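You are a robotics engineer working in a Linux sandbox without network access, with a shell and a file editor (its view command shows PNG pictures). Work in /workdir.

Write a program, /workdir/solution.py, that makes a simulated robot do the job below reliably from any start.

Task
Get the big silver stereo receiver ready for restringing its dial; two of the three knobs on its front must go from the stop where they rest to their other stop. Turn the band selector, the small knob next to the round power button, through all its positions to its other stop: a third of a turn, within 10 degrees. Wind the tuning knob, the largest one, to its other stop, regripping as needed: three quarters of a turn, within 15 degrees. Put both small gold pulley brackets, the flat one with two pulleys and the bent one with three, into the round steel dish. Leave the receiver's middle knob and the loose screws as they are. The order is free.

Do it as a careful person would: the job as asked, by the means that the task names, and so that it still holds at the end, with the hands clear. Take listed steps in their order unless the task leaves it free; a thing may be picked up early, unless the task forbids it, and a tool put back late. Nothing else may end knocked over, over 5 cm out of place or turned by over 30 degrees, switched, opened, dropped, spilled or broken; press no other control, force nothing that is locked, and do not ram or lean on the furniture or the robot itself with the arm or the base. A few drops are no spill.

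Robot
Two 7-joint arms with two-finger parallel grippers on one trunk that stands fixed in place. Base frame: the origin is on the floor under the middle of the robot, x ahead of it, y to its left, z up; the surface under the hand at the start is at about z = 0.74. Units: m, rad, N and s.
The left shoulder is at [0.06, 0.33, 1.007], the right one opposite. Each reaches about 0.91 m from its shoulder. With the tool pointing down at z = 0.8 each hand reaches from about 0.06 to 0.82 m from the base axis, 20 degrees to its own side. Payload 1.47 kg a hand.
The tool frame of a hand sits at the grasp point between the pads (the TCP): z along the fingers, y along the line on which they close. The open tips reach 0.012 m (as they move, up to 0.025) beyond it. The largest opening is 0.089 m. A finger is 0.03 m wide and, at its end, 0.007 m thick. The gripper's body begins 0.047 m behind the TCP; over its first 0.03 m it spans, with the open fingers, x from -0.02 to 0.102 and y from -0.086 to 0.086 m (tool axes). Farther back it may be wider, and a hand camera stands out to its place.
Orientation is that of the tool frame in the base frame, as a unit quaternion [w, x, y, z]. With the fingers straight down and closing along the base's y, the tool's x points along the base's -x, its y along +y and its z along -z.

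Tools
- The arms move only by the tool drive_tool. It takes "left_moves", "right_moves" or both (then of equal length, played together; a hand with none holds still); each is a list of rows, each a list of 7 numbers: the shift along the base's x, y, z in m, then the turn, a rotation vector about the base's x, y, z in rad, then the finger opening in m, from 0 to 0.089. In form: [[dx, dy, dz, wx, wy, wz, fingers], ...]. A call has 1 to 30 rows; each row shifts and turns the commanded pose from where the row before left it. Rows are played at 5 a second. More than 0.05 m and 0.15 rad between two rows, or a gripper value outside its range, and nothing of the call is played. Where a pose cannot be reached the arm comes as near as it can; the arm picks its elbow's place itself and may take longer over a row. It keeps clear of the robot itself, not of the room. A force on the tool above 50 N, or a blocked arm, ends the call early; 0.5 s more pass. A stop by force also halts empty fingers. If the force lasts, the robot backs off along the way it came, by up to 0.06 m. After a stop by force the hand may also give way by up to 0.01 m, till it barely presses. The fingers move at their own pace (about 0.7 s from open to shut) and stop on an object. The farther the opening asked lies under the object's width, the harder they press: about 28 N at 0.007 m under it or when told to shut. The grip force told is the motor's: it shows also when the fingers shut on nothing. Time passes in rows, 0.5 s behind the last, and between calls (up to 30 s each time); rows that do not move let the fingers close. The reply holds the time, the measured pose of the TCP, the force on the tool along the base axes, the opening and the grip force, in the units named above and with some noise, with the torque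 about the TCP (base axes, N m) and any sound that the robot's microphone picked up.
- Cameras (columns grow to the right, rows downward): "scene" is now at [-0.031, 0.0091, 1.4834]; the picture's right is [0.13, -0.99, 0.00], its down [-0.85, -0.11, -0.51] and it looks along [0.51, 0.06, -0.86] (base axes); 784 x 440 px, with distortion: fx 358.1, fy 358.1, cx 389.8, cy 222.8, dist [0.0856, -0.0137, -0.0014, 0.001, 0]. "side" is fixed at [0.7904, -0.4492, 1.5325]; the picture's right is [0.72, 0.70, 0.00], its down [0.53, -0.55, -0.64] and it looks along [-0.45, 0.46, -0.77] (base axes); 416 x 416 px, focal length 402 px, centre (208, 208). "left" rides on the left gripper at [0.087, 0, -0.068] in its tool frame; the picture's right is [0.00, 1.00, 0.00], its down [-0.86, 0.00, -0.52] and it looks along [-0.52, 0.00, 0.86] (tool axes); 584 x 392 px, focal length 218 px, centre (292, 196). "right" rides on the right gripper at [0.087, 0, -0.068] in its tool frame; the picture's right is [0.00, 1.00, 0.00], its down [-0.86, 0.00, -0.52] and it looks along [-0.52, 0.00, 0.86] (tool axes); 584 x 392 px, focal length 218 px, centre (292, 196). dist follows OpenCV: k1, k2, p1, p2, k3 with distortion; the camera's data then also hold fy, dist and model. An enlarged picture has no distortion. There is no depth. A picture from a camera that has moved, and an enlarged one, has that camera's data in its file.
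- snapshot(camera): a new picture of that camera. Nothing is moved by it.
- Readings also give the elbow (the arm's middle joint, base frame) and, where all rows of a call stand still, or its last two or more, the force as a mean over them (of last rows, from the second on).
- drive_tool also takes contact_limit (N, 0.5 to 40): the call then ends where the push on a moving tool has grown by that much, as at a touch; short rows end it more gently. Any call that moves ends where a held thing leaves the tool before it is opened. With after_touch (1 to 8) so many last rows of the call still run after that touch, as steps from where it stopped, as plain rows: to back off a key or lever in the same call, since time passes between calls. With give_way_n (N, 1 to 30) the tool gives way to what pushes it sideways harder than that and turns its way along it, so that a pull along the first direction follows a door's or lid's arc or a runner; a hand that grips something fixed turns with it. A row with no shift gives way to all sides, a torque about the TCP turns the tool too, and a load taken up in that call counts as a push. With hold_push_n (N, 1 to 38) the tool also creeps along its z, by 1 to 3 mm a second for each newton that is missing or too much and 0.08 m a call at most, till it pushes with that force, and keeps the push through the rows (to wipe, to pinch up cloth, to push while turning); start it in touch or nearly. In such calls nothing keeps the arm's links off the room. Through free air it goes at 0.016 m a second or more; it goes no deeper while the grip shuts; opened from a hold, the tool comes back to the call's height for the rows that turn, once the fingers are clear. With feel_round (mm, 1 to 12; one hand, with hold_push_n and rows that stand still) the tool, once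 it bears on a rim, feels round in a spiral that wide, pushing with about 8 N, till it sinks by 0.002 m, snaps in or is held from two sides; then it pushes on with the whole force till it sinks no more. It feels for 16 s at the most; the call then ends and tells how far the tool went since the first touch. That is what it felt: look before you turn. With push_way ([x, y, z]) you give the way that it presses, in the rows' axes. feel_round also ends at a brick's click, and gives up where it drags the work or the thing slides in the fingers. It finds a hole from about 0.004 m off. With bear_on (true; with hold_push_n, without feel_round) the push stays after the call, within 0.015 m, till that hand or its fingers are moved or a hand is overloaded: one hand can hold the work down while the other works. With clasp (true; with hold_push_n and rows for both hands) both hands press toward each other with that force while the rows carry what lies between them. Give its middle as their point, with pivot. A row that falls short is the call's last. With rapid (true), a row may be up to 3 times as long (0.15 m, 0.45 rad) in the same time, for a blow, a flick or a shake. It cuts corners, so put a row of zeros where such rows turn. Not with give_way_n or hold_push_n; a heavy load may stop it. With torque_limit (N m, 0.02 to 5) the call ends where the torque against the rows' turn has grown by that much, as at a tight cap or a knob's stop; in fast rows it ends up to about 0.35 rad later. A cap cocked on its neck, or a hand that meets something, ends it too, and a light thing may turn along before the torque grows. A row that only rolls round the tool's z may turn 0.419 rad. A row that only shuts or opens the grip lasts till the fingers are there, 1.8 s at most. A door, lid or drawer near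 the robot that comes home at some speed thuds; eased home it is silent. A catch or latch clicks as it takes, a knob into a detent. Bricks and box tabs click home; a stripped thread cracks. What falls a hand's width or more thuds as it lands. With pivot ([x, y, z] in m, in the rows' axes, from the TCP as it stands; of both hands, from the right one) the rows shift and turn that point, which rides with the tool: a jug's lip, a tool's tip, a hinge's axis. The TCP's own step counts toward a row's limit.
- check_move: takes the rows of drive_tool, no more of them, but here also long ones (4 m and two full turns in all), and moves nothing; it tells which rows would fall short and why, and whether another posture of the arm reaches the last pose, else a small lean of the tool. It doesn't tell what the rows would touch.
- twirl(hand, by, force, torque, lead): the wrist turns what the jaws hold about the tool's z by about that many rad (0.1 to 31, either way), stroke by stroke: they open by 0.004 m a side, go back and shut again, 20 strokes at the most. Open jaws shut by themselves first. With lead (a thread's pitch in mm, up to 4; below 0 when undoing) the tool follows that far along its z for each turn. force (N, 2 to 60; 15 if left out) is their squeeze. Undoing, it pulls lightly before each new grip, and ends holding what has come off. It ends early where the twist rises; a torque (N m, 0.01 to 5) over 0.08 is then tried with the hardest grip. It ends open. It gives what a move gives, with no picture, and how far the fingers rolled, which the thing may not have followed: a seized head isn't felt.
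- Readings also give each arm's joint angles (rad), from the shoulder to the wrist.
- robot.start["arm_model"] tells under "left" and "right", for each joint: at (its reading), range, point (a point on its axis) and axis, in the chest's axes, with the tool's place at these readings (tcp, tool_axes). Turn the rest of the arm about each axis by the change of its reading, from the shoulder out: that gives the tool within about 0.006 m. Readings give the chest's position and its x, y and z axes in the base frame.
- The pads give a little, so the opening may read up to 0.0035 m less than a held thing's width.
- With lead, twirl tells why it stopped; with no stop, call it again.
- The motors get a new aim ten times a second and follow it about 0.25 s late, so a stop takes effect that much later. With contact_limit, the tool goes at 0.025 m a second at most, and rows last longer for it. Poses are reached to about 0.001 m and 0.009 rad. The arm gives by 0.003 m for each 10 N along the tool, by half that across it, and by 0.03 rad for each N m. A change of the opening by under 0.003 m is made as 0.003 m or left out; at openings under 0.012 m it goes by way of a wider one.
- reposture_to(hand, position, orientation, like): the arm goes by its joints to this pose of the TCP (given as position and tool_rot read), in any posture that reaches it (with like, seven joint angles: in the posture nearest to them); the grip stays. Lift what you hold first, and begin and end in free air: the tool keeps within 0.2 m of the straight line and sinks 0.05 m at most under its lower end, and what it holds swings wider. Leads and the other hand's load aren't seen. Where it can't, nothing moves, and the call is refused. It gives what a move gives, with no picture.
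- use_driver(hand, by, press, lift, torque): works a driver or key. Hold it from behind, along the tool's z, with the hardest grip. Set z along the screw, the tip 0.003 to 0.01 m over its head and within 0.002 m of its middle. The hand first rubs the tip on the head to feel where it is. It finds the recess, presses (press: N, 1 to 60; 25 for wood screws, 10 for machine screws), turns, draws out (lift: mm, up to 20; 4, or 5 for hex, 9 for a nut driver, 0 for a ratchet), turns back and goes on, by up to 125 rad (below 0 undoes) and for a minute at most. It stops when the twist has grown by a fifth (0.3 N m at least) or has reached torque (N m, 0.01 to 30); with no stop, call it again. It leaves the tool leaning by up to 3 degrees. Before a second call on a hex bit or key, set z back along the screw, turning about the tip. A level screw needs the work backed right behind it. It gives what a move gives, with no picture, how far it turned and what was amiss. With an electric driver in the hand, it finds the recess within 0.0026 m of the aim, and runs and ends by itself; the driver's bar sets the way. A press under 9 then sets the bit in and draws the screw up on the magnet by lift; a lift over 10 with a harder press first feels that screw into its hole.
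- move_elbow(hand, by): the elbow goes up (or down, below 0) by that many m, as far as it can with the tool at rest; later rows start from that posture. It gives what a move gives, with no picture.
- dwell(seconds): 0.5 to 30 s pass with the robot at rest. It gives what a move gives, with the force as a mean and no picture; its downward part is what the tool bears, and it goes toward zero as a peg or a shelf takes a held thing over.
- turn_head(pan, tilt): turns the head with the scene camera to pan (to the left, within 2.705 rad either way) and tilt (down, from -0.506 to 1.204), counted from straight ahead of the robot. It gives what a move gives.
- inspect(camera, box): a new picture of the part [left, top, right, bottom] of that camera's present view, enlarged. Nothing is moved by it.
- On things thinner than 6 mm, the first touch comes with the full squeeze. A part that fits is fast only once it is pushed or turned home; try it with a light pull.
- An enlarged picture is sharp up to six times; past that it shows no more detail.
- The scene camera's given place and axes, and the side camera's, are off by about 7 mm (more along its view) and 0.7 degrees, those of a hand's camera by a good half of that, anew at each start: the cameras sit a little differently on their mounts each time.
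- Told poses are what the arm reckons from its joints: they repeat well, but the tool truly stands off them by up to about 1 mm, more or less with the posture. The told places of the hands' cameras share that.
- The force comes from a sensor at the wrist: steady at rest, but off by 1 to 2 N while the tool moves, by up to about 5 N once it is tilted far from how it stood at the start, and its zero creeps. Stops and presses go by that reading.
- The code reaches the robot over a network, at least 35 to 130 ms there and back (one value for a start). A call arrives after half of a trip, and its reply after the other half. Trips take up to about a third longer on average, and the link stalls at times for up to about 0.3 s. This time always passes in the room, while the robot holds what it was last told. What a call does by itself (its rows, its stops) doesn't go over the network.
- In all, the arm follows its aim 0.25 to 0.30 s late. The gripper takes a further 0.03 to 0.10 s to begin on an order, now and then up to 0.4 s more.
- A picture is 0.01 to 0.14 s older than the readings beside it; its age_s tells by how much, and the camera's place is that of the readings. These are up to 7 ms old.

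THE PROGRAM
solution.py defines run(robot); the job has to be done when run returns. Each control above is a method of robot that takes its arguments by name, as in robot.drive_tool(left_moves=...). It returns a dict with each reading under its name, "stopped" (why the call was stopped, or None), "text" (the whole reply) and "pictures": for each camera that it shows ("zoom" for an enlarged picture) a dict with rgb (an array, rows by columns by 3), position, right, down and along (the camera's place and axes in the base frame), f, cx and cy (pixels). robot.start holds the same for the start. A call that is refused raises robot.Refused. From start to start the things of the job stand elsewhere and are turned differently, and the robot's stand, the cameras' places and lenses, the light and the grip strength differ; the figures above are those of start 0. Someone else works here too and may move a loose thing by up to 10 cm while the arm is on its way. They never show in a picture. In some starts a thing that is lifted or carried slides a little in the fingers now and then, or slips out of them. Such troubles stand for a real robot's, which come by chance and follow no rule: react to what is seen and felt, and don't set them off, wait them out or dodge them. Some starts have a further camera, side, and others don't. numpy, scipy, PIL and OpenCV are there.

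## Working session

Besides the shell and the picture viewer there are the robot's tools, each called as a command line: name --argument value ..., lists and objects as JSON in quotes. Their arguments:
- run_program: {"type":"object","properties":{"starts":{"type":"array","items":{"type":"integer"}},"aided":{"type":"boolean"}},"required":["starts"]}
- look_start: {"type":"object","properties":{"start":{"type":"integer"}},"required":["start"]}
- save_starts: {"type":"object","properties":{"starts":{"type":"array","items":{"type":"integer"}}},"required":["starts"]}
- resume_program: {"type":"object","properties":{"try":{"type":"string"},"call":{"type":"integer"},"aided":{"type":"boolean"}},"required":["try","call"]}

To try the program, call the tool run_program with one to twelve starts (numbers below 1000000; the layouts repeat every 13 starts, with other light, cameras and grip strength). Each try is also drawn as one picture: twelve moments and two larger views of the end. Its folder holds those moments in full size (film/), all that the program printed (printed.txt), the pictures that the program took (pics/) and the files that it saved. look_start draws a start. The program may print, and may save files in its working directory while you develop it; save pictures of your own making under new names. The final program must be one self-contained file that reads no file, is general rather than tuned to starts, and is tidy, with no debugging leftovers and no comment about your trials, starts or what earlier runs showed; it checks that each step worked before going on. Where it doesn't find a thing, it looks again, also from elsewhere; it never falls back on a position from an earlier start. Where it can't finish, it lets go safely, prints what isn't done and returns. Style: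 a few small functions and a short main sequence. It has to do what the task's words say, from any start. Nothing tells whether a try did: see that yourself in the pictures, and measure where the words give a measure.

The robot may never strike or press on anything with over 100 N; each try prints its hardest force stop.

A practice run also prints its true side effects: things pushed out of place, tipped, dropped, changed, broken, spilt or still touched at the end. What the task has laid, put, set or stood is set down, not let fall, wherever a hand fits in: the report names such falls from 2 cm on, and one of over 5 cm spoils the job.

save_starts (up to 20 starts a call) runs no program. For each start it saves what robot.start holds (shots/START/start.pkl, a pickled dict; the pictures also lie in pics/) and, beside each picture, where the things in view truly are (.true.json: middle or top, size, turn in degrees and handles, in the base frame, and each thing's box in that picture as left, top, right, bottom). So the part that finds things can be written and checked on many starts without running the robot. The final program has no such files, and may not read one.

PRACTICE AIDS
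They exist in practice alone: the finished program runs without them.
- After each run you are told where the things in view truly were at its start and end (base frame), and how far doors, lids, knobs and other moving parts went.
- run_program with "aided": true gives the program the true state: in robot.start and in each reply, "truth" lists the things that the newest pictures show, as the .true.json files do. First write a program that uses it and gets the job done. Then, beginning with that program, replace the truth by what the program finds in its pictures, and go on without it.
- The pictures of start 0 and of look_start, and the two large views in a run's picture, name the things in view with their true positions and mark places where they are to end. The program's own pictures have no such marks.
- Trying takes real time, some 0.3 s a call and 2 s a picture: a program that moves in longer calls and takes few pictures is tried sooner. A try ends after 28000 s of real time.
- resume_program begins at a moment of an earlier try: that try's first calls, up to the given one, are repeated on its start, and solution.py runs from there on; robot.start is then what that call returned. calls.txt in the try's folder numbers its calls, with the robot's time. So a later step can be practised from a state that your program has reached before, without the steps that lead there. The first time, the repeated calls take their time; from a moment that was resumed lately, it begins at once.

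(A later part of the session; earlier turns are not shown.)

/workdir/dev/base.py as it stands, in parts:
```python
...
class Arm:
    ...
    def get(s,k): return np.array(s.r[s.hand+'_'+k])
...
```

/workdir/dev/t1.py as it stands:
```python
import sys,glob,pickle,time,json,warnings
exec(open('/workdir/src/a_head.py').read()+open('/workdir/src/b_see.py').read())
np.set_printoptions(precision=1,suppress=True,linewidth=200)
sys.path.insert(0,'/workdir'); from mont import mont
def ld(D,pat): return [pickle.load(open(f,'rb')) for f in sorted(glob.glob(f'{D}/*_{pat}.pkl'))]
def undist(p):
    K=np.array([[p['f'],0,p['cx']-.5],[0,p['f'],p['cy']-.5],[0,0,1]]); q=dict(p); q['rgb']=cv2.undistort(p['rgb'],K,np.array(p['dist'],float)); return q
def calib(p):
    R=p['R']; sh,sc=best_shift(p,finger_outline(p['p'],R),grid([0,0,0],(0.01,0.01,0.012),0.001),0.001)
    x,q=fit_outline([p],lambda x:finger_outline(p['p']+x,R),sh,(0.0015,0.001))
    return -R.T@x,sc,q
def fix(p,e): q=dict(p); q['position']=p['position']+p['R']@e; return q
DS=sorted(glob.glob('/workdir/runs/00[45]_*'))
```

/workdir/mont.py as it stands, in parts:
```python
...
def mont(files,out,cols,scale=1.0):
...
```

View /workdir/v/a.png

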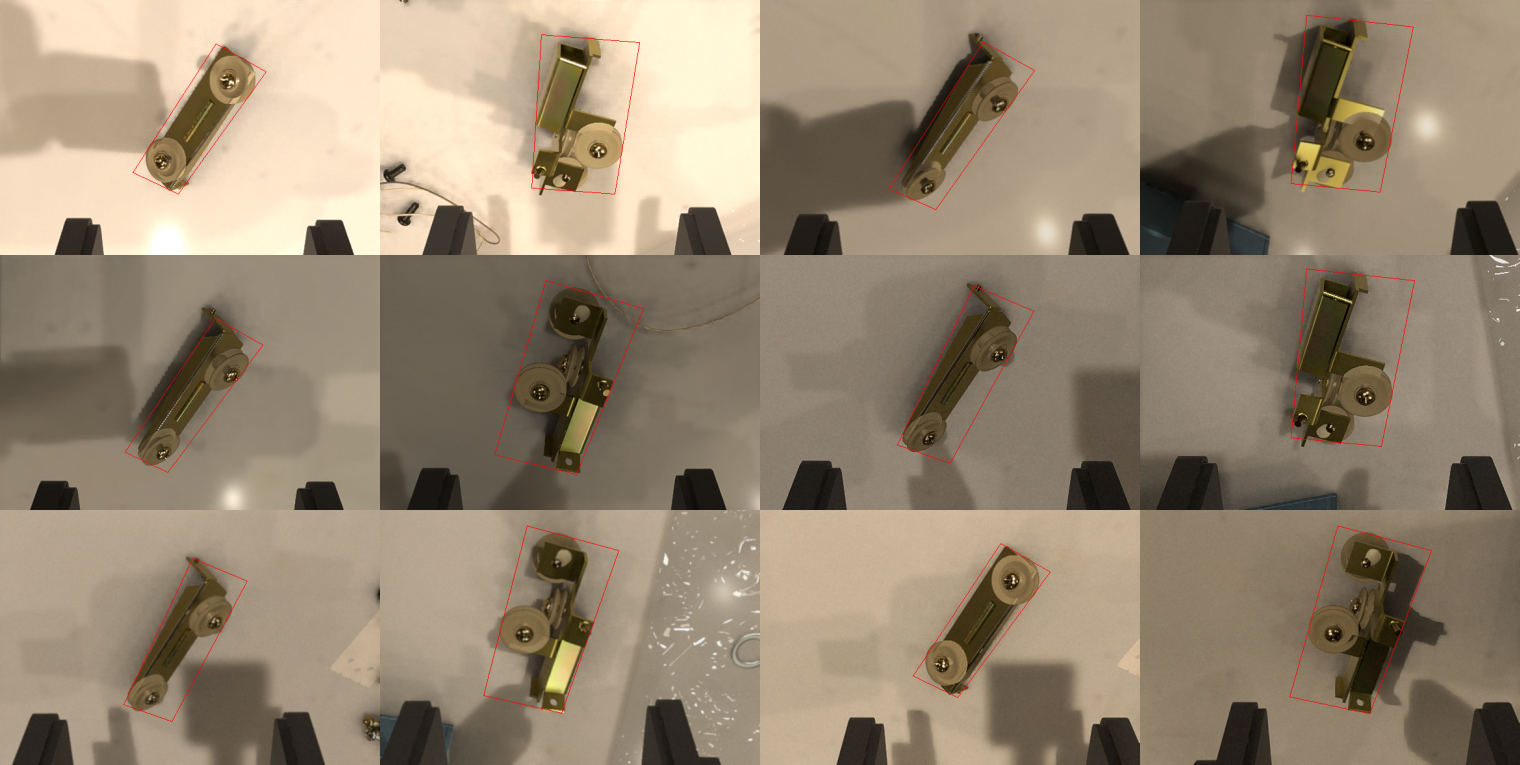

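```bash
cd /workdir; cat dev/e2.py; echo -----; cat dev/t2.py; echo ----; cat runs/003_start0/printed.txt | cut -c1-250 | head -70; python3 -c "
import json
for t in json.load(open('shots/0/pics/000_scene.true.json'))['things']:
    print({k:v for k,v in t.items() if k not in ('box',)})" | cut -c1-200
```

```text
def run(robot):
    T={t['name']:t for t in robot.start['truth']}
    L=Arm(robot,'left'); A=Arm(robot,'right')
    A.go([0.35,-0.35,1.08]); L.r=A.r
    hd=np.radians(22); a=np.array([np.cos(hd),np.sin(hd),0])
    # finger reach
    L.go([0.36,0.2,0.80],under(0,np.pi/2))
    for g in(0.089,0.06,0.045,0.028,0.015):
        L.go([0.36,0.2,0.775],under(0,np.pi/2),g); L.drive([[0,0,0,0,0,0,g]])
        L.drive([[0,0,-0.001,0,0,0,g]]*30,contact_limit=2); L.show(f'touch {g}')
        L.go([0.36,0.2,0.78])
    L.go([0.42,0.2,0.9])
    R0=under(hd,np.radians(60))
    for name,D,rng in(('band',0.028,120),('tuning',0.044,270)):
        O=np.array(T[f'receiver {name} knob']['pivot'])
        corner=O-0.007*a-0.002*UP
        p0=corner-R0@[-0.015,0,0.024]
        def at(th,back=0): 
            Q=rot(a*th); return O+Q@(p0-O)-a*back,Q@R0
        L.go(at(0,0.05)[0]+[0,0,0.05],R0,D+0.014)
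        L.go(*at(0,0.04)); L.show('pre'); 
        pic=L.snap(name+'pre'); u,v=project(pic,O-0.02*a); L.zoom(name+'prez',[u-75,v-50,u+75,v+50])
        L.go(*at(0),step=0.005,contact_limit=4); L.show('in')
        pic=L.snap(name+'in'); u,v=project(pic,O-0.02*a); L.zoom(name+'inz',[u-75,v-50,u+75,v+50])
        L.snap('side','side')
        def turn(d,g,n,**kw):
            L.drive([[0,0,0,*(a*d/n),g]]*n,pivot=list(map(float,O-L.p)),**kw)
        def log(tag):
            L.drive([[0,0,0,0,0,0,L.grip]]*3)
            F=L.get('contact_force');Tq=L.get('ft_torque')
            th=Rot.from_matrix(L.R@R0.T).as_rotvec()@a
            print(tag,'th %.1f'%np.degrees(th),'Ftool',L.R.T@F,'Tax %.3f Ttcp %.3f'%(a@(Tq+np.cross(L.p-O,F)),a@Tq),'err',(L.p-at(th)[0])*1000,'open',L.get('opening'),L.get('finger_force'),[t['now'] for t in L.r.get('truth',[]) if name in t['name']],L.r['stopped'])
        for k in range(3 if name=='band' else 6):
            th=Rot.from_matrix(L.R@R0.T).as_rotvec()@a
            turn(-0.5-th,D+0.014,10); log('back'); L.show()
            if k==0: L.snap('side','side')
            L.drive([[0,0,0,0,0,0,D-0.008]]); log('grip')
            if k==0:
                for j in range(6):
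                    turn(1/6,L.grip,3,torque_limit=0.3); s=L.r['stopped']; log(f'step {s}')
                    if s: print(L.r['text']); break
                L.snap('side','side'); L.show()
            else:
                turn(1.0,L.grip,20,torque_limit=0.3); s=L.r['stopped']; 
                if s: print(L.r['text'][:300])
                log(f'turn {s}')
            L.drive([[0,0,0,0,0,0,D+0.014]]); log('open')
            pic=L.snap(name+'t'); print([t['now'] for t in pic['truth'] if name in t['name']]); u,v=project(pic,O-0.02*a); L.zoom(name+'tz',[u-75,v-50,u+75,v+50])
        th=Rot.from_matrix(L.R@R0.T).as_rotvec()@a
        turn(-th,D+0.014,6)
        L.go(*at(0,0.04)); L.go(at(0,0.05)[0]+[0,0,0.05])
-----
exec(open('/workdir/dev/t1.py').read())
for D in DS:
    T=pickle.load(open(D+'/truth.pk','rb')); ba=pickle.load(open(D+'/ba.pk','rb')); print(D[14:])
    t=time.time(); e,sc,q=calib(ld(D,'fingL')[-1]); eR,scR,qR=calib(ld(D,'fingR')[-1])
    print('  cal',e*1e3,ba[6:9]*1e3,round(sc,2),q,'R',eR*1e3,round(scR,2),qR,'%.1fs'%(time.time()-t))
    sc=undist(ld(D,'scene')[0]); t=time.time(); P=find_window(sc); print('  win',(P.centre-ba[:3])*1e3,np.degrees(P.heading).round(),'%.1fs'%(time.time()-t),end=' ')
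    ws=[fix(p,e) for p in ld(D,'win?')]
    c,s=best_shift(ws[0],window_outline(0,P.heading),grid(P.centre,(0.03,0.03,0.03),0.003),0.004)
    x=np.r_[c,P.heading]
    for use in([0],[0,1],[0,1,2]):
        x,q=fit_outline([ws[k] for k in use],lambda x:window_outline(x[:3],x[3]),x,(0.006,0.003,0.002)); print((x[:3]-ba[:3])*1e3,np.degrees(x[3]).round(1),round(q,2),end=' | ')
    print()
    for kn,nm in zip(KNOBS,('band','tuning')):
        O=x[:3]+kn.right*level(x[3]-np.pi/2)+kn.up*UP
        p=fix(ld(D,nm+'prez')[0],e); m=mark_angle(p,O-kn.depth*level(x[3]),x[3],kn)
        print('  ',nm,(O-T[f'receiver {nm} knob']['pivot'])*1e3,None if m is None else np.degrees(m).round(1),end='')
    dish=np.array(T['steel parts dish']['centre']); dish[2]=0.74
    t=time.time(); d=find_dish(sc,np.array([0.5,0,0.74]),0.6); print('\n   dish',None if d is None else (d-dish)*1e3,'%.1fs'%(time.time()-t),end=' ')
    for p in ld(D,'dishhi')+ld(D,'dish')+ld(D,'dishoff'):
        d=find_dish(fix(p,eR),dish,0.15); print(None if d is None else (d-dish)[:2]*1e3,end=' ')
    print('\n   brk',end=' ')
    B=[np.array(T[n+' pulley bracket']['centre']) for n in('three','two')]
    for p in ld(D,'scene[LR]')+ld(D,'survey'):
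        print([(int(min(np.linalg.norm((b.centre-c)[:2]) for c in B)*1e3),int(b.length*1e3),int(b.width*1e3)) for b in find_brackets(p,np.array([0.5,0,0.74]),0.6,0.0015)],end=' ')
    print()
----
touch 0.089 t 12.0 p [0.3598 0.1997 0.7526] F [ 0.  -0.1  0.2] T [ 0.01 -0.02  0.  ] open 0.0888 gf 0.1 q [ 0.698  0.045 -0.279  2.765  0.038  0.332 -2.766] stop stopped in row 25 (left hand): the force on the tool changed by as much as was asked; th
touch 0.06 t 18.3 p [0.3603 0.1999 0.7617] F [0.1 0.  0.6] T [-0.01 -0.02  0.01] open 0.06 gf 0.0 q [ 0.691  0.009 -0.281  2.761 -0.01   0.374 -2.719] stop stopped in row 15 (left hand): the force on the tool changed by as much as was asked; the comm
touch 0.045 t 23.9 p [0.3603 0.1997 0.7638] F [0.1 0.  0.4] T [-0.01 -0.02  0.  ] open 0.0448 gf 0.1 q [ 0.689 -0.002 -0.281  2.765  0.     0.377 -2.731] stop stopped in row 13 (left hand): the force on the tool changed by as much as was asked; the c
touch 0.028 t 30.1 p [0.3598 0.2002 0.7657] F [-0.3 -0.1  0.5] T [ 0.02 -0.04 -0.01] open 0.028 gf 0.0 q [ 0.688 -0.007 -0.281  2.759  0.007  0.393 -2.747] stop stopped in row 12 (left hand): the force on the tool changed by as much as was asked; the
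touch 0.015 t 36.0 p [0.36   0.1998 0.7654] F [-0.1 -0.1  0. ] T [ 0.02 -0.01 -0.01] open 0.0148 gf 0.1 q [ 0.684 -0.009 -0.276  2.765 -0.005  0.384 -2.726] stop stopped in row 11 (left hand): the force on the tool changed by as much as was asked; th
pre t 41.0 p [0.5794 0.2216 0.8013] F [-0.2 -0.2  0.1] T [ 0.02 -0.01  0.  ] open 0.042 gf 0.1 q [ 0.581  0.346 -0.384  2.274 -1.014  0.206 -1.552] stop None
in t 43.6 p [0.6167 0.2373 0.8011] F [-0.1 -0.3  0.2] T [0.02 0.   0.01] open 0.042 gf 0.0 q [ 0.473  0.419 -0.319  2.171 -0.901  0.206 -1.693] stop None
back th -28.9 Ftool [-0.0866 -0.0965 -0.1522] Tax 0.022 Ttcp 0.021 err [-0.1988  0.2341 -0.3834] open 0.042 0.0 [0.0] None
 t 47.9 p [0.6141 0.2423 0.7995] F [0.  0.  0.2] T [0.01 0.03 0.  ] open 0.042 gf 0.0 q [ 0.408  0.538 -0.487  2.302 -0.855 -0.539 -1.614] stop None
grip th -28.9 Ftool [-0.2668 -2.3045 -0.0911] Tax -0.001 Ttcp -0.026 err [ 0.0066 -0.2793 -0.1754] open 0.0292 25.4 [0.1] None
step None th -19.4 Ftool [ 0.0029 -0.241  -0.148 ] Tax 0.008 Ttcp 0.006 err [-0.2322  0.1018 -0.1414] open 0.0292 25.2 [9.6] None
step None th -9.9 Ftool [ 0.2439  0.0009 -0.0227] Tax -0.011 Ttcp -0.011 err [ 0.0855  0.0906 -0.2176] open 0.0292 25.0 [19.2] None
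step None th -0.5 Ftool [ 0.2433 -0.0158 -0.0239] Tax -0.007 Ttcp -0.007 err [-0.2056  0.3009 -0.2843] open 0.0292 25.3 [28.7] None
step None th 9.3 Ftool [ 0.0992  0.3275 -0.23  ] Tax -0.015 Ttcp -0.011 err [-0.6219  0.3739 -0.5364] open 0.0292 24.6 [38.4] None
step None th 18.9 Ftool [ 2.5472 -0.1886 -1.0469] Tax 0.023 Ttcp 0.021 err [-0.8086  0.5736 -0.1759] open 0.0292 25.0 [48.1] None
step None th 28.7 Ftool [ 2.9983  0.8224 -1.4779] Tax 0.032 Ttcp 0.041 err [-0.9669  0.7029 -0.3015] open 0.0292 24.7 [57.9] None
 t 65.2 p [0.6174 0.2327 0.7996] F [-3.4 -0.5  0.2] T [0.04 0.01 0.15] open 0.0292 gf 24.7 q [ 0.607  0.567 -0.255  1.906 -0.843  0.808 -1.855] stop None
open th 28.3 Ftool [ 0.0232 -0.0348 -0.2971] Tax 0.010 Ttcp 0.009 err [-0.1431 -0.056   0.7641] open 0.042 0.0 [60.4] None
[60.4]
back th -28.7 Ftool [ 0.0435  0.0993 -0.2196] Tax -0.023 Ttcp -0.022 err [-0.207   1.0543 -0.1953] open 0.042 0.1 [60.4] None
 t 71.7 p [0.6141 0.2431 0.7997] F [-0.2  0.1  0.1] T [-0.02 -0.01 -0.01] open 0.042 gf 0.1 q [ 0.447  0.55  -0.532  2.299 -0.869 -0.553 -1.59 ] stop None
grip th -28.8 Ftool [-0.0864 -3.128  -0.4672] Tax 0.017 Ttcp -0.019 err [ 0.0984 -0.0591  0.1126] open 0.0292 25.6 [60.1] None
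turn None th 28.8 Ftool [-0.1513 -0.4566 -0.5989] Tax 0.028 Ttcp 0.022 err [-1.0783  0.6312 -0.1847] open 0.0292 25.4 [117.8] None
open th 28.8 Ftool [-0.0226  0.0151 -0.3732] Tax 0.004 Ttcp 0.004 err [-1.0783  0.6312 -0.1847] open 0.042 0.1 [120.0] None
[120.0]
back th -28.7 Ftool [ 0.1107 -0.1104 -0.256 ] Tax 0.024 Ttcp 0.022 err [ 0.3928  0.5549 -1.3956] open 0.042 0.1 [120.0] None
 t 86.4 p [0.6147 0.2426 0.7985] F [-0.2 -0.1  0.2] T [0.02 0.01 0.01] open 0.042 gf 0.1 q [ 0.527  0.586 -0.63   2.279 -0.922 -0.593 -1.499] stop None
grip th -28.9 Ftool [-0.0352 -3.0803 -0.3876] Tax 0.022 Ttcp -0.009 err [ 0.9068 -0.3798 -0.7751] open 0.0292 25.0 [119.9] None
t: 90.7
left_position: [0.6151, 0.2395, 0.7983]
left_tool_rot: [0.28, -0.225, 0.928, -0.104]
left_contact_force: [-1.0, -2.0, 1.1]
left_ft_torque: [0.05, -0.01, -0.02]
left_opening: 0.0288
left_finger_force: 23.6
left_joint angles: [0.524, 0.499, -0.555, 2.239, -1.037, -0.305, -1.461]
left_elbow: [0
turn stopped in row 6 (left hand): the torque grew by the amount asked; the commanded pose is now the measured one th -18.7 Ftool [ 0.3708 -1.2327 -0.8264] Tax 0.057 Ttcp 0.046 err [ 0.1146 -0.8666 -2.3904] open 0.0288 23.2 [116.9] None
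open th -18.7 Ftool [ 0.1498 -0.1676 -0.2636] Tax 0.026 Ttcp 0.024 err [ 0.1146 -0.8666 -2.3904] open 0.0416 0.0 [120.0] None
[120.0]
pre t 101.2 p [0.6449 0.0594 0.8155] F [ 0.1 -0.4  0.3] T [0.05 0.02 0.01] open 0.0576 gf 0.1 q [ 0.529  0.602 -0.021  1.772 -0.792  0.562 -1.611] stop None
in t 103.7 p [0.6812 0.0766 0.8147] F [-0.4 -0.3  0.1] T [ 0.03 -0.05  0.  ] open 0.0576 gf 0.0 q [ 0.461  0.674  0.     1.655 -0.74   0.583 -1.712] stop None
back th -28.6 Ftool [-0.0489 -0.2915 -0.0513] Tax 0.042 Ttcp 0.039 err [-0.1147  0.3735 -1.1066] open 0.0576 0.1 [0.0] None
 t 107.9 p [0.6792 0.0804 0.8128] F [ 0.1 -0.2  0.2] T [0.03 0.03 0.01] open 0.0576 gf 0.1 q [ 0.517  0.654 -0.279  1.906 -0.885 -0.178 -1.333] stop None
grip th -28.9 Ftool [-0.1769 -3.419  -0.8826] Tax 0.017 Ttcp -0.019 err [ 0.1053 -0.9762 -0.2772] open 0.046 27.5 [0.1] None
step None th -19.3 Ftool [-0.5648 -4.1107 -1.5599] Tax -0.007 Ttcp -0.050 err [ 0.1568 -0.5711 -0.3516] open 0.046 28.5 [9.7] None
step None th -9.6 Ftool [-1.0695 -4.1782 -2.0829] Tax 0.007 Ttcp -0.037 err [-0.3374 -0.3528 -0.6281] open 0.046 27.7 [19.4] None
step None th -0.1 Ftool [-0.2274 -2.6945 -3.6657] Tax -0.005 Ttcp -0.034 err [-0.4285 -0.0424 -0.6846] open 0.046 28.3 [28.8] None
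step None th 9.4 Ftool [-0.4641 -2.2352 -3.6727] Tax 0.011 Ttcp -0.013 err [-0.5284 -0.0101 -0.5336] open 0.046 27.4 [38.4] None
step None th 19.1 Ftool [-0.8515 -2.0503 -4.1147] Tax 0.014 Ttcp -0.009 err [-1.0232  0.2098 -0.5625] open 0.046 27.8 [48.1] None
step None th 28.5 Ftool [-1.1634 -1.6508 -4.1691] Tax -0.004 Ttcp -0.024 err [-1.155   0.4734 -0.3188] open 0.046 28.1 [57.4] None
 t 125.3 p [0.6822 0.0705 0.8136] F [ 0.3 -3.6  2.9] T [ 0.01 -0.09 -0.05] open 0.046 gf 28.1 q [ 0.606  0.969  0.002  1.134 -0.749  1.241 -1.962] stop None
open th 28.5 Ftool [ 0.1245  0.1949 -0.0807] Tax -0.028 Ttcp -0.026 err [-1.155   0.4734 -0.2188] open 0.0576 0.1 [57.7] None
[57.7]
back th -28.5 Ftool [ 0.1536 -0.0638 -0.1798] Tax 0.019 Ttcp 0.019 err [-0.2213  0.7898 -1.7162] open 0.0576 0.0 [57.7] None
 t 132.2 p [0.6791 0.0808 0.8122] F [-0.2 -0.1  0.1] T [0.02 0.   0.  ] open 0.0576 gf 0.0 q [ 0.504  0.658 -0.276  1.89  -0.965 -0.176 -1.267] stop None
grip th -28.7 Ftool [-0.0583 -3.0798 -0.3888] Tax 0.005 Ttcp -0.026 err [ 0.291  -0.9408 -0.6982] open 0.046 28.1 [57.9] None
turn None th 28.6 Ftool [-0.3496 -0.0116 -5.4715] Tax -0.009 Ttcp -0.011 err [-1.562   0.5909 -1.0085] open 0.046 28.0 [115.4] None
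open th 28.6 Ftool [-0.1522  0.3066 -0.1134] Tax -0.036 Ttcp -0.033 err [-1.562   0.5909 -1.0085] open 0.0576 0.1 [115.7] None
[115.7]
back th -28.6 Ftool [-0.169   0.0524 -0.3297] Tax -0.011 Ttcp -0.011 err [-0.1177  0.4808 -2.5109] open 0.0576 0.0 [115.7] None
 t 147.3 p [0.6792 0.0805 0.8114] F [-0.1  0.2  0.3] T [-0.02  0.02 -0.03] open 0.0576 gf 0.0 q [ 0.496  0.663 -0.274  1.869 -1.049 -0.169 -1.182] stop None
grip th -28.7 Ftool [ 0.0121 -3.1601 -0.3787] Tax -0.007 Ttcp -0.037 err [ 0.2907 -1.3399 -1.1987] open 0.046 27.9 [115.9] None
turn None th 28.5 Ftool [ 0.5723  1.4172 -4.5699] Tax -0.013 Ttcp -0.002 err [-1.8593  0.8841 -1.3125] open 0.0456 27.1 [173.2] None
open th 28.5 Ftool [ 0.4024  0.2099 -0.2324] Tax -0.028 Ttcp -0.026 err [-1.8593  0.8841 -1.3125] open 0.0584 0.0 [173.2] None
[173.2]
back th -28.5 Ftool [ 0.3395  0.0498 -0.2286] Tax -0.019 Ttcp -0.019 err [ 0.275   0.1989 -4.3215] open 0.0584 0.1 [173.2] None
 t 164.1 p [0.6796 0.0802 0.8096] F [-0.4 -0.1  0. ] T [ 0.   -0.05  0.01] open 0.0584 gf 0.1 q [ 0.515  0.675 -0.304  1.845 -1.147 -0.178 -1.075] stop None
grip th -28.7 Ftool [ 0.2997 -3.119   0.4814] Tax -0.007 Ttcp -0.032 err [ 0.5903 -2.0389 -2.5993] open 0.0456 25.0 [173.6] None
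turn None th 28.6 Ftool [-0.4852 -0.3815 -4.9668] Tax -0.024 Ttcp -0.028 err [-2.062   1.4909 -3.2085] open 0.0452 24.0 [230.2] None
{'name': 'receiver band knob', 'centre': [0.638, 0.246, 0.79], 'handles': [[0.636, 0.245, 0.79]], 'moves': 'turns', 'axis': [0.93, 0.37, 0.0], 'pivot': [0.646, 0.249, 0.79], 'now': 0.0, 'shut_open': [
{'name': 'receiver tuning knob', 'centre': [0.703, 0.083, 0.804], 'handles': [[0.701, 0.083, 0.804]], 'moves': 'turns', 'axis': [0.93, 0.37, 0.0], 'pivot': [0.711, 0.087, 0.804], 'now': 0.0, 'shut_ope
{'name': 'three pulley bracket', 'centre': [0.483, -0.294, 0.753], 'size': [0.056, 0.027, 0.027], 'yaw': 1.0, 'tilt': 0, 'foot_top_z': [0.74, 0.767]}
{'name': 'steel parts dish', 'centre': [0.323, -0.138, 0.761], 'size': [0.15, 0.146, 0.042], 'yaw': -7.0, 'tilt': 0, 'foot_top_z': [0.74, 0.782]}
{'name': 'two pulley bracket', 'centre': [0.501, 0.091, 0.746], 'size': [0.034, 0.056, 0.014], 'yaw': -163.0, 'tilt': 1, 'foot_top_z': [0.739, 0.754]}
{'name': 'cross screwdriver', 'centre': [0.505, 0.26, 0.755], 'size': [0.204, 0.034, 0.031], 'yaw': -82.0, 'tilt': 0, 'foot_top_z': [0.74, 0.771], 'handles': [[0.497, 0.316, 0.755]]}
{'name': 'receiver power button', 'centre': [0.602, 0.355, 0.79], 'handles': [[0.6, 0.355, 0.79]], 'moves': 'slides', 'axis': [0.93, 0.37, 0.0], 'now': -0.0, 'shut_open': [0.0, 0.002]}
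{'name': 'pliers', 'centre': [0.572, 0.303, 0.748], 'size': [0.173, 0.04, 0.016], 'yaw': 105.0, 'tilt': 1, 'foot_top_z': [0.738, 0.757], 'handles': [[0.575, 0.262, 0.747]]}
{'name': 'snapped dial cord', 'centre': [0.547, -0.146, 0.751], 'corners': [[0.61, -0.175, 0.743], [0.514, -0.118, 0.763], [0.484, -0.134, 0.768], [0.575, -0.193, 0.745]], 'top_z': 0.768}
{'name': 'receiver volume knob', 'centre': [0.668, 0.171, 0.79], 'handles': [[0.666, 0.171, 0.79]], 'moves': 'turns', 'axis': [0.93, 0.37, 0.0], 'pivot': [0.676, 0.175, 0.79], 'now': 0.0, 'shut_open':
{'name': 'dial pointer carriage', 'centre': [0.538, -0.021, 0.747], 'size': [0.017, 0.048, 0.013], 'yaw': -86.0, 'tilt': 1, 'foot_top_z': [0.74, 0.753]}
{'name': 'dial cord pulley', 'centre': [0.48, -0.303, 0.756], 'moves': 'turns', 'axis': [0.0, -0.01, 1.0], 'pivot': [0.48, -0.303, 0.754], 'now': -0.0, 'shut_open': [0.0, 360.0]}
```

```bash
cd /workdir; tail -12 runs/003_start0/printed.txt | cut -c1-230; python3 - <<'E'
import json,glob,numpy as np
hd=np.radians(22); a=np.array([np.cos(hd),np.sin(hd)]); r=np.array([a[1],-a[0]])
allT={}
for s in range(13):
    T={}
    for f in glob.glob(f'shots/{s}/pics/*.true.json'):
        for t in json.load(open(f))['things']: T[t['name']]=t
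    for k,t in T.items(): allT.setdefault(k,[]).append(t)
    O=np.array(T['receiver band knob']['pivot'][:2])+0.0585*r
    out=[]
    for n in('three pulley bracket','two pulley bracket','steel parts dish'):
        if n not in T: out.append('-'); continue
        c=np.array(T[n]['centre'][:2])
        out.append('(%.2f,%5.2f) R%.2f L%.2f front %.2f right %5.2f'%(*c,np.linalg.norm(c-[0.06,-0.33]),np.linalg.norm(c-[0.06,0.33]),(O-c)@a,(c-O)@r))
    print(s,' | '.join(out))
for k,ts in allT.items():
    t=ts[0]; c=np.array([x['centre'] for x in ts])
    print(k,len(ts),t.get('foot_top_z',t.get('top_z')),t.get('size'),c.min(0)[:2],c.max(0)[:2])
E
```

```text
t: 199.5
left_position: [0.6783, 0.0741, 0.8048]
left_tool_rot: [0.276, -0.217, 0.931, -0.1]
left_contact_force: [-1.2, -1.9, 0.0]
left_ft_torque: [-0.02, -0.05, -0.13]
left_opening: 0.042
left_finger_force: 22.7
left_joint angles: [0.236, 0.651, 0.129, 1.803, -1.096, 0.213, -1.339]
left_elbow: [0.2
turn stopped in row 5 (left hand): the torque grew by the amount asked; the commanded pose is now the measured one th -17.8 Ftool [ 0.9655 -0.0012 -0.6692] Tax -0.034 Ttcp -0.034 err [-1.7457 -4.1173 -9.9435] open 0.042 22.7 [269.
open th -17.9 Ftool [ 0.2551  0.2277 -0.2304] Tax -0.028 Ttcp -0.028 err [-1.737  -4.1389 -9.936 ] open 0.0576 0.0 [269.2] None
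[269.2]
0 (0.48,-0.29) R0.42 L0.75 front 0.35 right  0.38 | (0.50, 0.09) R0.61 L0.50 front 0.19 right  0.03 | (0.32,-0.14) R0.33 L0.54 front 0.44 right  0.18
1 (0.59,-0.32) R0.53 L0.84 front 0.25 right  0.40 | (0.51,-0.00) R0.55 L0.56 front 0.20 right  0.08 | (0.29,-0.01) R0.40 L0.41 front 0.40 right -0.00
2 (0.56,-0.21) R0.52 L0.74 front 0.27 right  0.38 | (0.66,-0.09) R0.65 L0.74 front 0.13 right  0.31 | (0.36, 0.12) R0.54 L0.37 front 0.33 right -0.00
3 (0.67,-0.20) R0.62 L0.81 front 0.13 right  0.32 | (0.53, 0.06) R0.61 L0.54 front 0.16 right  0.03 | (0.30, 0.10) R0.49 L0.33 front 0.36 right -0.09
4 (0.60,-0.22) R0.55 L0.77 front 0.24 right  0.41 | (0.50, 0.09) R0.61 L0.50 front 0.21 right  0.08 | (0.34, 0.28) R0.67 L0.29 front 0.29 right -0.15
5 (0.58,-0.30) R0.52 L0.82 front 0.25 right  0.38 | (0.49,-0.01) R0.54 L0.55 front 0.22 right  0.08 | (0.35,-0.10) R0.37 L0.52 front 0.39 right  0.11
6 (0.54,-0.22) R0.49 L0.73 front 0.32 right  0.32 | (0.57, 0.04) R0.63 L0.59 front 0.20 right  0.09 | (0.35, 0.25) R0.65 L0.30 front 0.32 right -0.18
7 (0.61,-0.32) R0.55 L0.85 front 0.27 right  0.39 | (0.58, 0.05) R0.65 L0.60 front 0.16 right  0.04 | (0.34,-0.06) R0.39 L0.48 front 0.42 right  0.04
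8 (0.66,-0.16) R0.62 L0.77 front 0.15 right  0.33 | (0.48, 0.09) R0.59 L0.48 front 0.22 right  0.03 | (0.34, 0.05) R0.47 L0.40 front 0.36 right  0.01
9 (0.49,-0.26) R0.44 L0.73 front 0.33 right  0.36 | (0.50, 0.04) R0.57 L0.53 front 0.21 right  0.09 | (0.35,-0.10) R0.37 L0.52 front 0.40 right  0.16
10 (0.54,-0.21) R0.50 L0.72 front 0.27 right  0.33 | (0.49, 0.04) R0.57 L0.52 front 0.22 right  0.08 | (0.35, 0.05) R0.48 L0.40 front 0.35 right  0.02
11 (0.53,-0.24) R0.47 L0.74 front 0.30 right  0.35 | (0.50, 0.04) R0.57 L0.53 front 0.22 right  0.08 | (0.36, 0.00) R0.45 L0.44 front 0.36 right  0.06
12 (0.53,-0.27) R0.48 L0.76 front 0.30 right  0.38 | (0.50, 0.10) R0.62 L0.50 front 0.19 right  0.02 | (0.34,-0.05) R0.39 L0.47 front 0.40 right  0.10
receiver band knob 13 None None [0.638 0.196] [0.688 0.296]
receiver tuning knob 13 None None [0.703 0.033] [0.753 0.133]
three pulley bracket 13 [0.74, 0.767] [0.056, 0.027, 0.027] [ 0.483 -0.321] [ 0.666 -0.163]
steel parts dish 13 [0.74, 0.782] [0.15, 0.146, 0.042] [ 0.292 -0.138] [0.364 0.275]
two pulley bracket 13 [0.739, 0.754] [0.034, 0.056, 0.014] [ 0.476 -0.09 ] [0.664 0.101]
cross screwdriver 11 [0.74, 0.771] [0.204, 0.034, 0.031] [0.505 0.21 ] [0.555 0.31 ]
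receiver power button 9 None None [0.602 0.305] [0.652 0.405]
pliers 9 [0.738, 0.757] [0.173, 0.04, 0.016] [0.572 0.253] [0.622 0.353]
snapped dial cord 13 0.768 None [ 0.547 -0.198] [ 0.6   -0.096]
receiver volume knob 10 None None [0.668 0.121] [0.718 0.221]
dial pointer carriage 12 [0.74, 0.753] [0.017, 0.048, 0.013] [ 0.538 -0.071] [0.588 0.029]
dial cord pulley 13 None None [ 0.478 -0.326] [0.673 0.089]
stereo receiver 3 [0.74, 0.884] [0.4, 0.262, 0.144] [0.781 0.21 ] [0.781 0.26 ]
bagged pot washer 1 [0.74, 0.741] [0.014, 0.014, 0.001] [ 0.672 -0.322] [ 0.672 -0.322]
sorting tray 4 [0.74, 0.76] [0.22, 0.09, 0.02] [ 0.528 -0.435] [ 0.528 -0.385]
zip bag 3 0.749 None [ 0.714 -0.292] [ 0.714 -0.242]
parts scale tare button 4 None None [0.314 0.495] [0.364 0.545]
12.8 mm crowned washer 1 [0.74, 0.741] [0.013, 0.012, 0.001] [ 0.561 -0.002] [ 0.561 -0.002]
copper contact plate 1 [0.74, 0.754] [0.1, 0.07, 0.014] [ 0.785 -0.015] [ 0.785 -0.015]
dial cord spring 2 [0.74, 0.744] [0.024, 0.004, 0.004] [ 0.564 -0.177] [ 0.564 -0.127]
parts scale 2 [0.74, 0.758] [0.17, 0.22, 0.018] [0.4  0.55] [0.45 0.6 ]
stereo receiver plug 2 [0.766, 0.809] [0.036, 0.04, 0.043] [0.68 0.7 ] [0.73 0.75]
stereo receiver cord 2 0.806 None [0.67  0.576] [0.72  0.626]
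```

```bash
cd /workdir; python3 - <<'E'
exec(open('/workdir/dev/t1.py').read())
ims=[np.ascontiguousarray(ld(D,'scene')[0]['rgb'][...,::-1]) for D in DS[:4]]
mont(ims,'/workdir/v/a.png',2,1.0)
E
```

```text
(no output)
```

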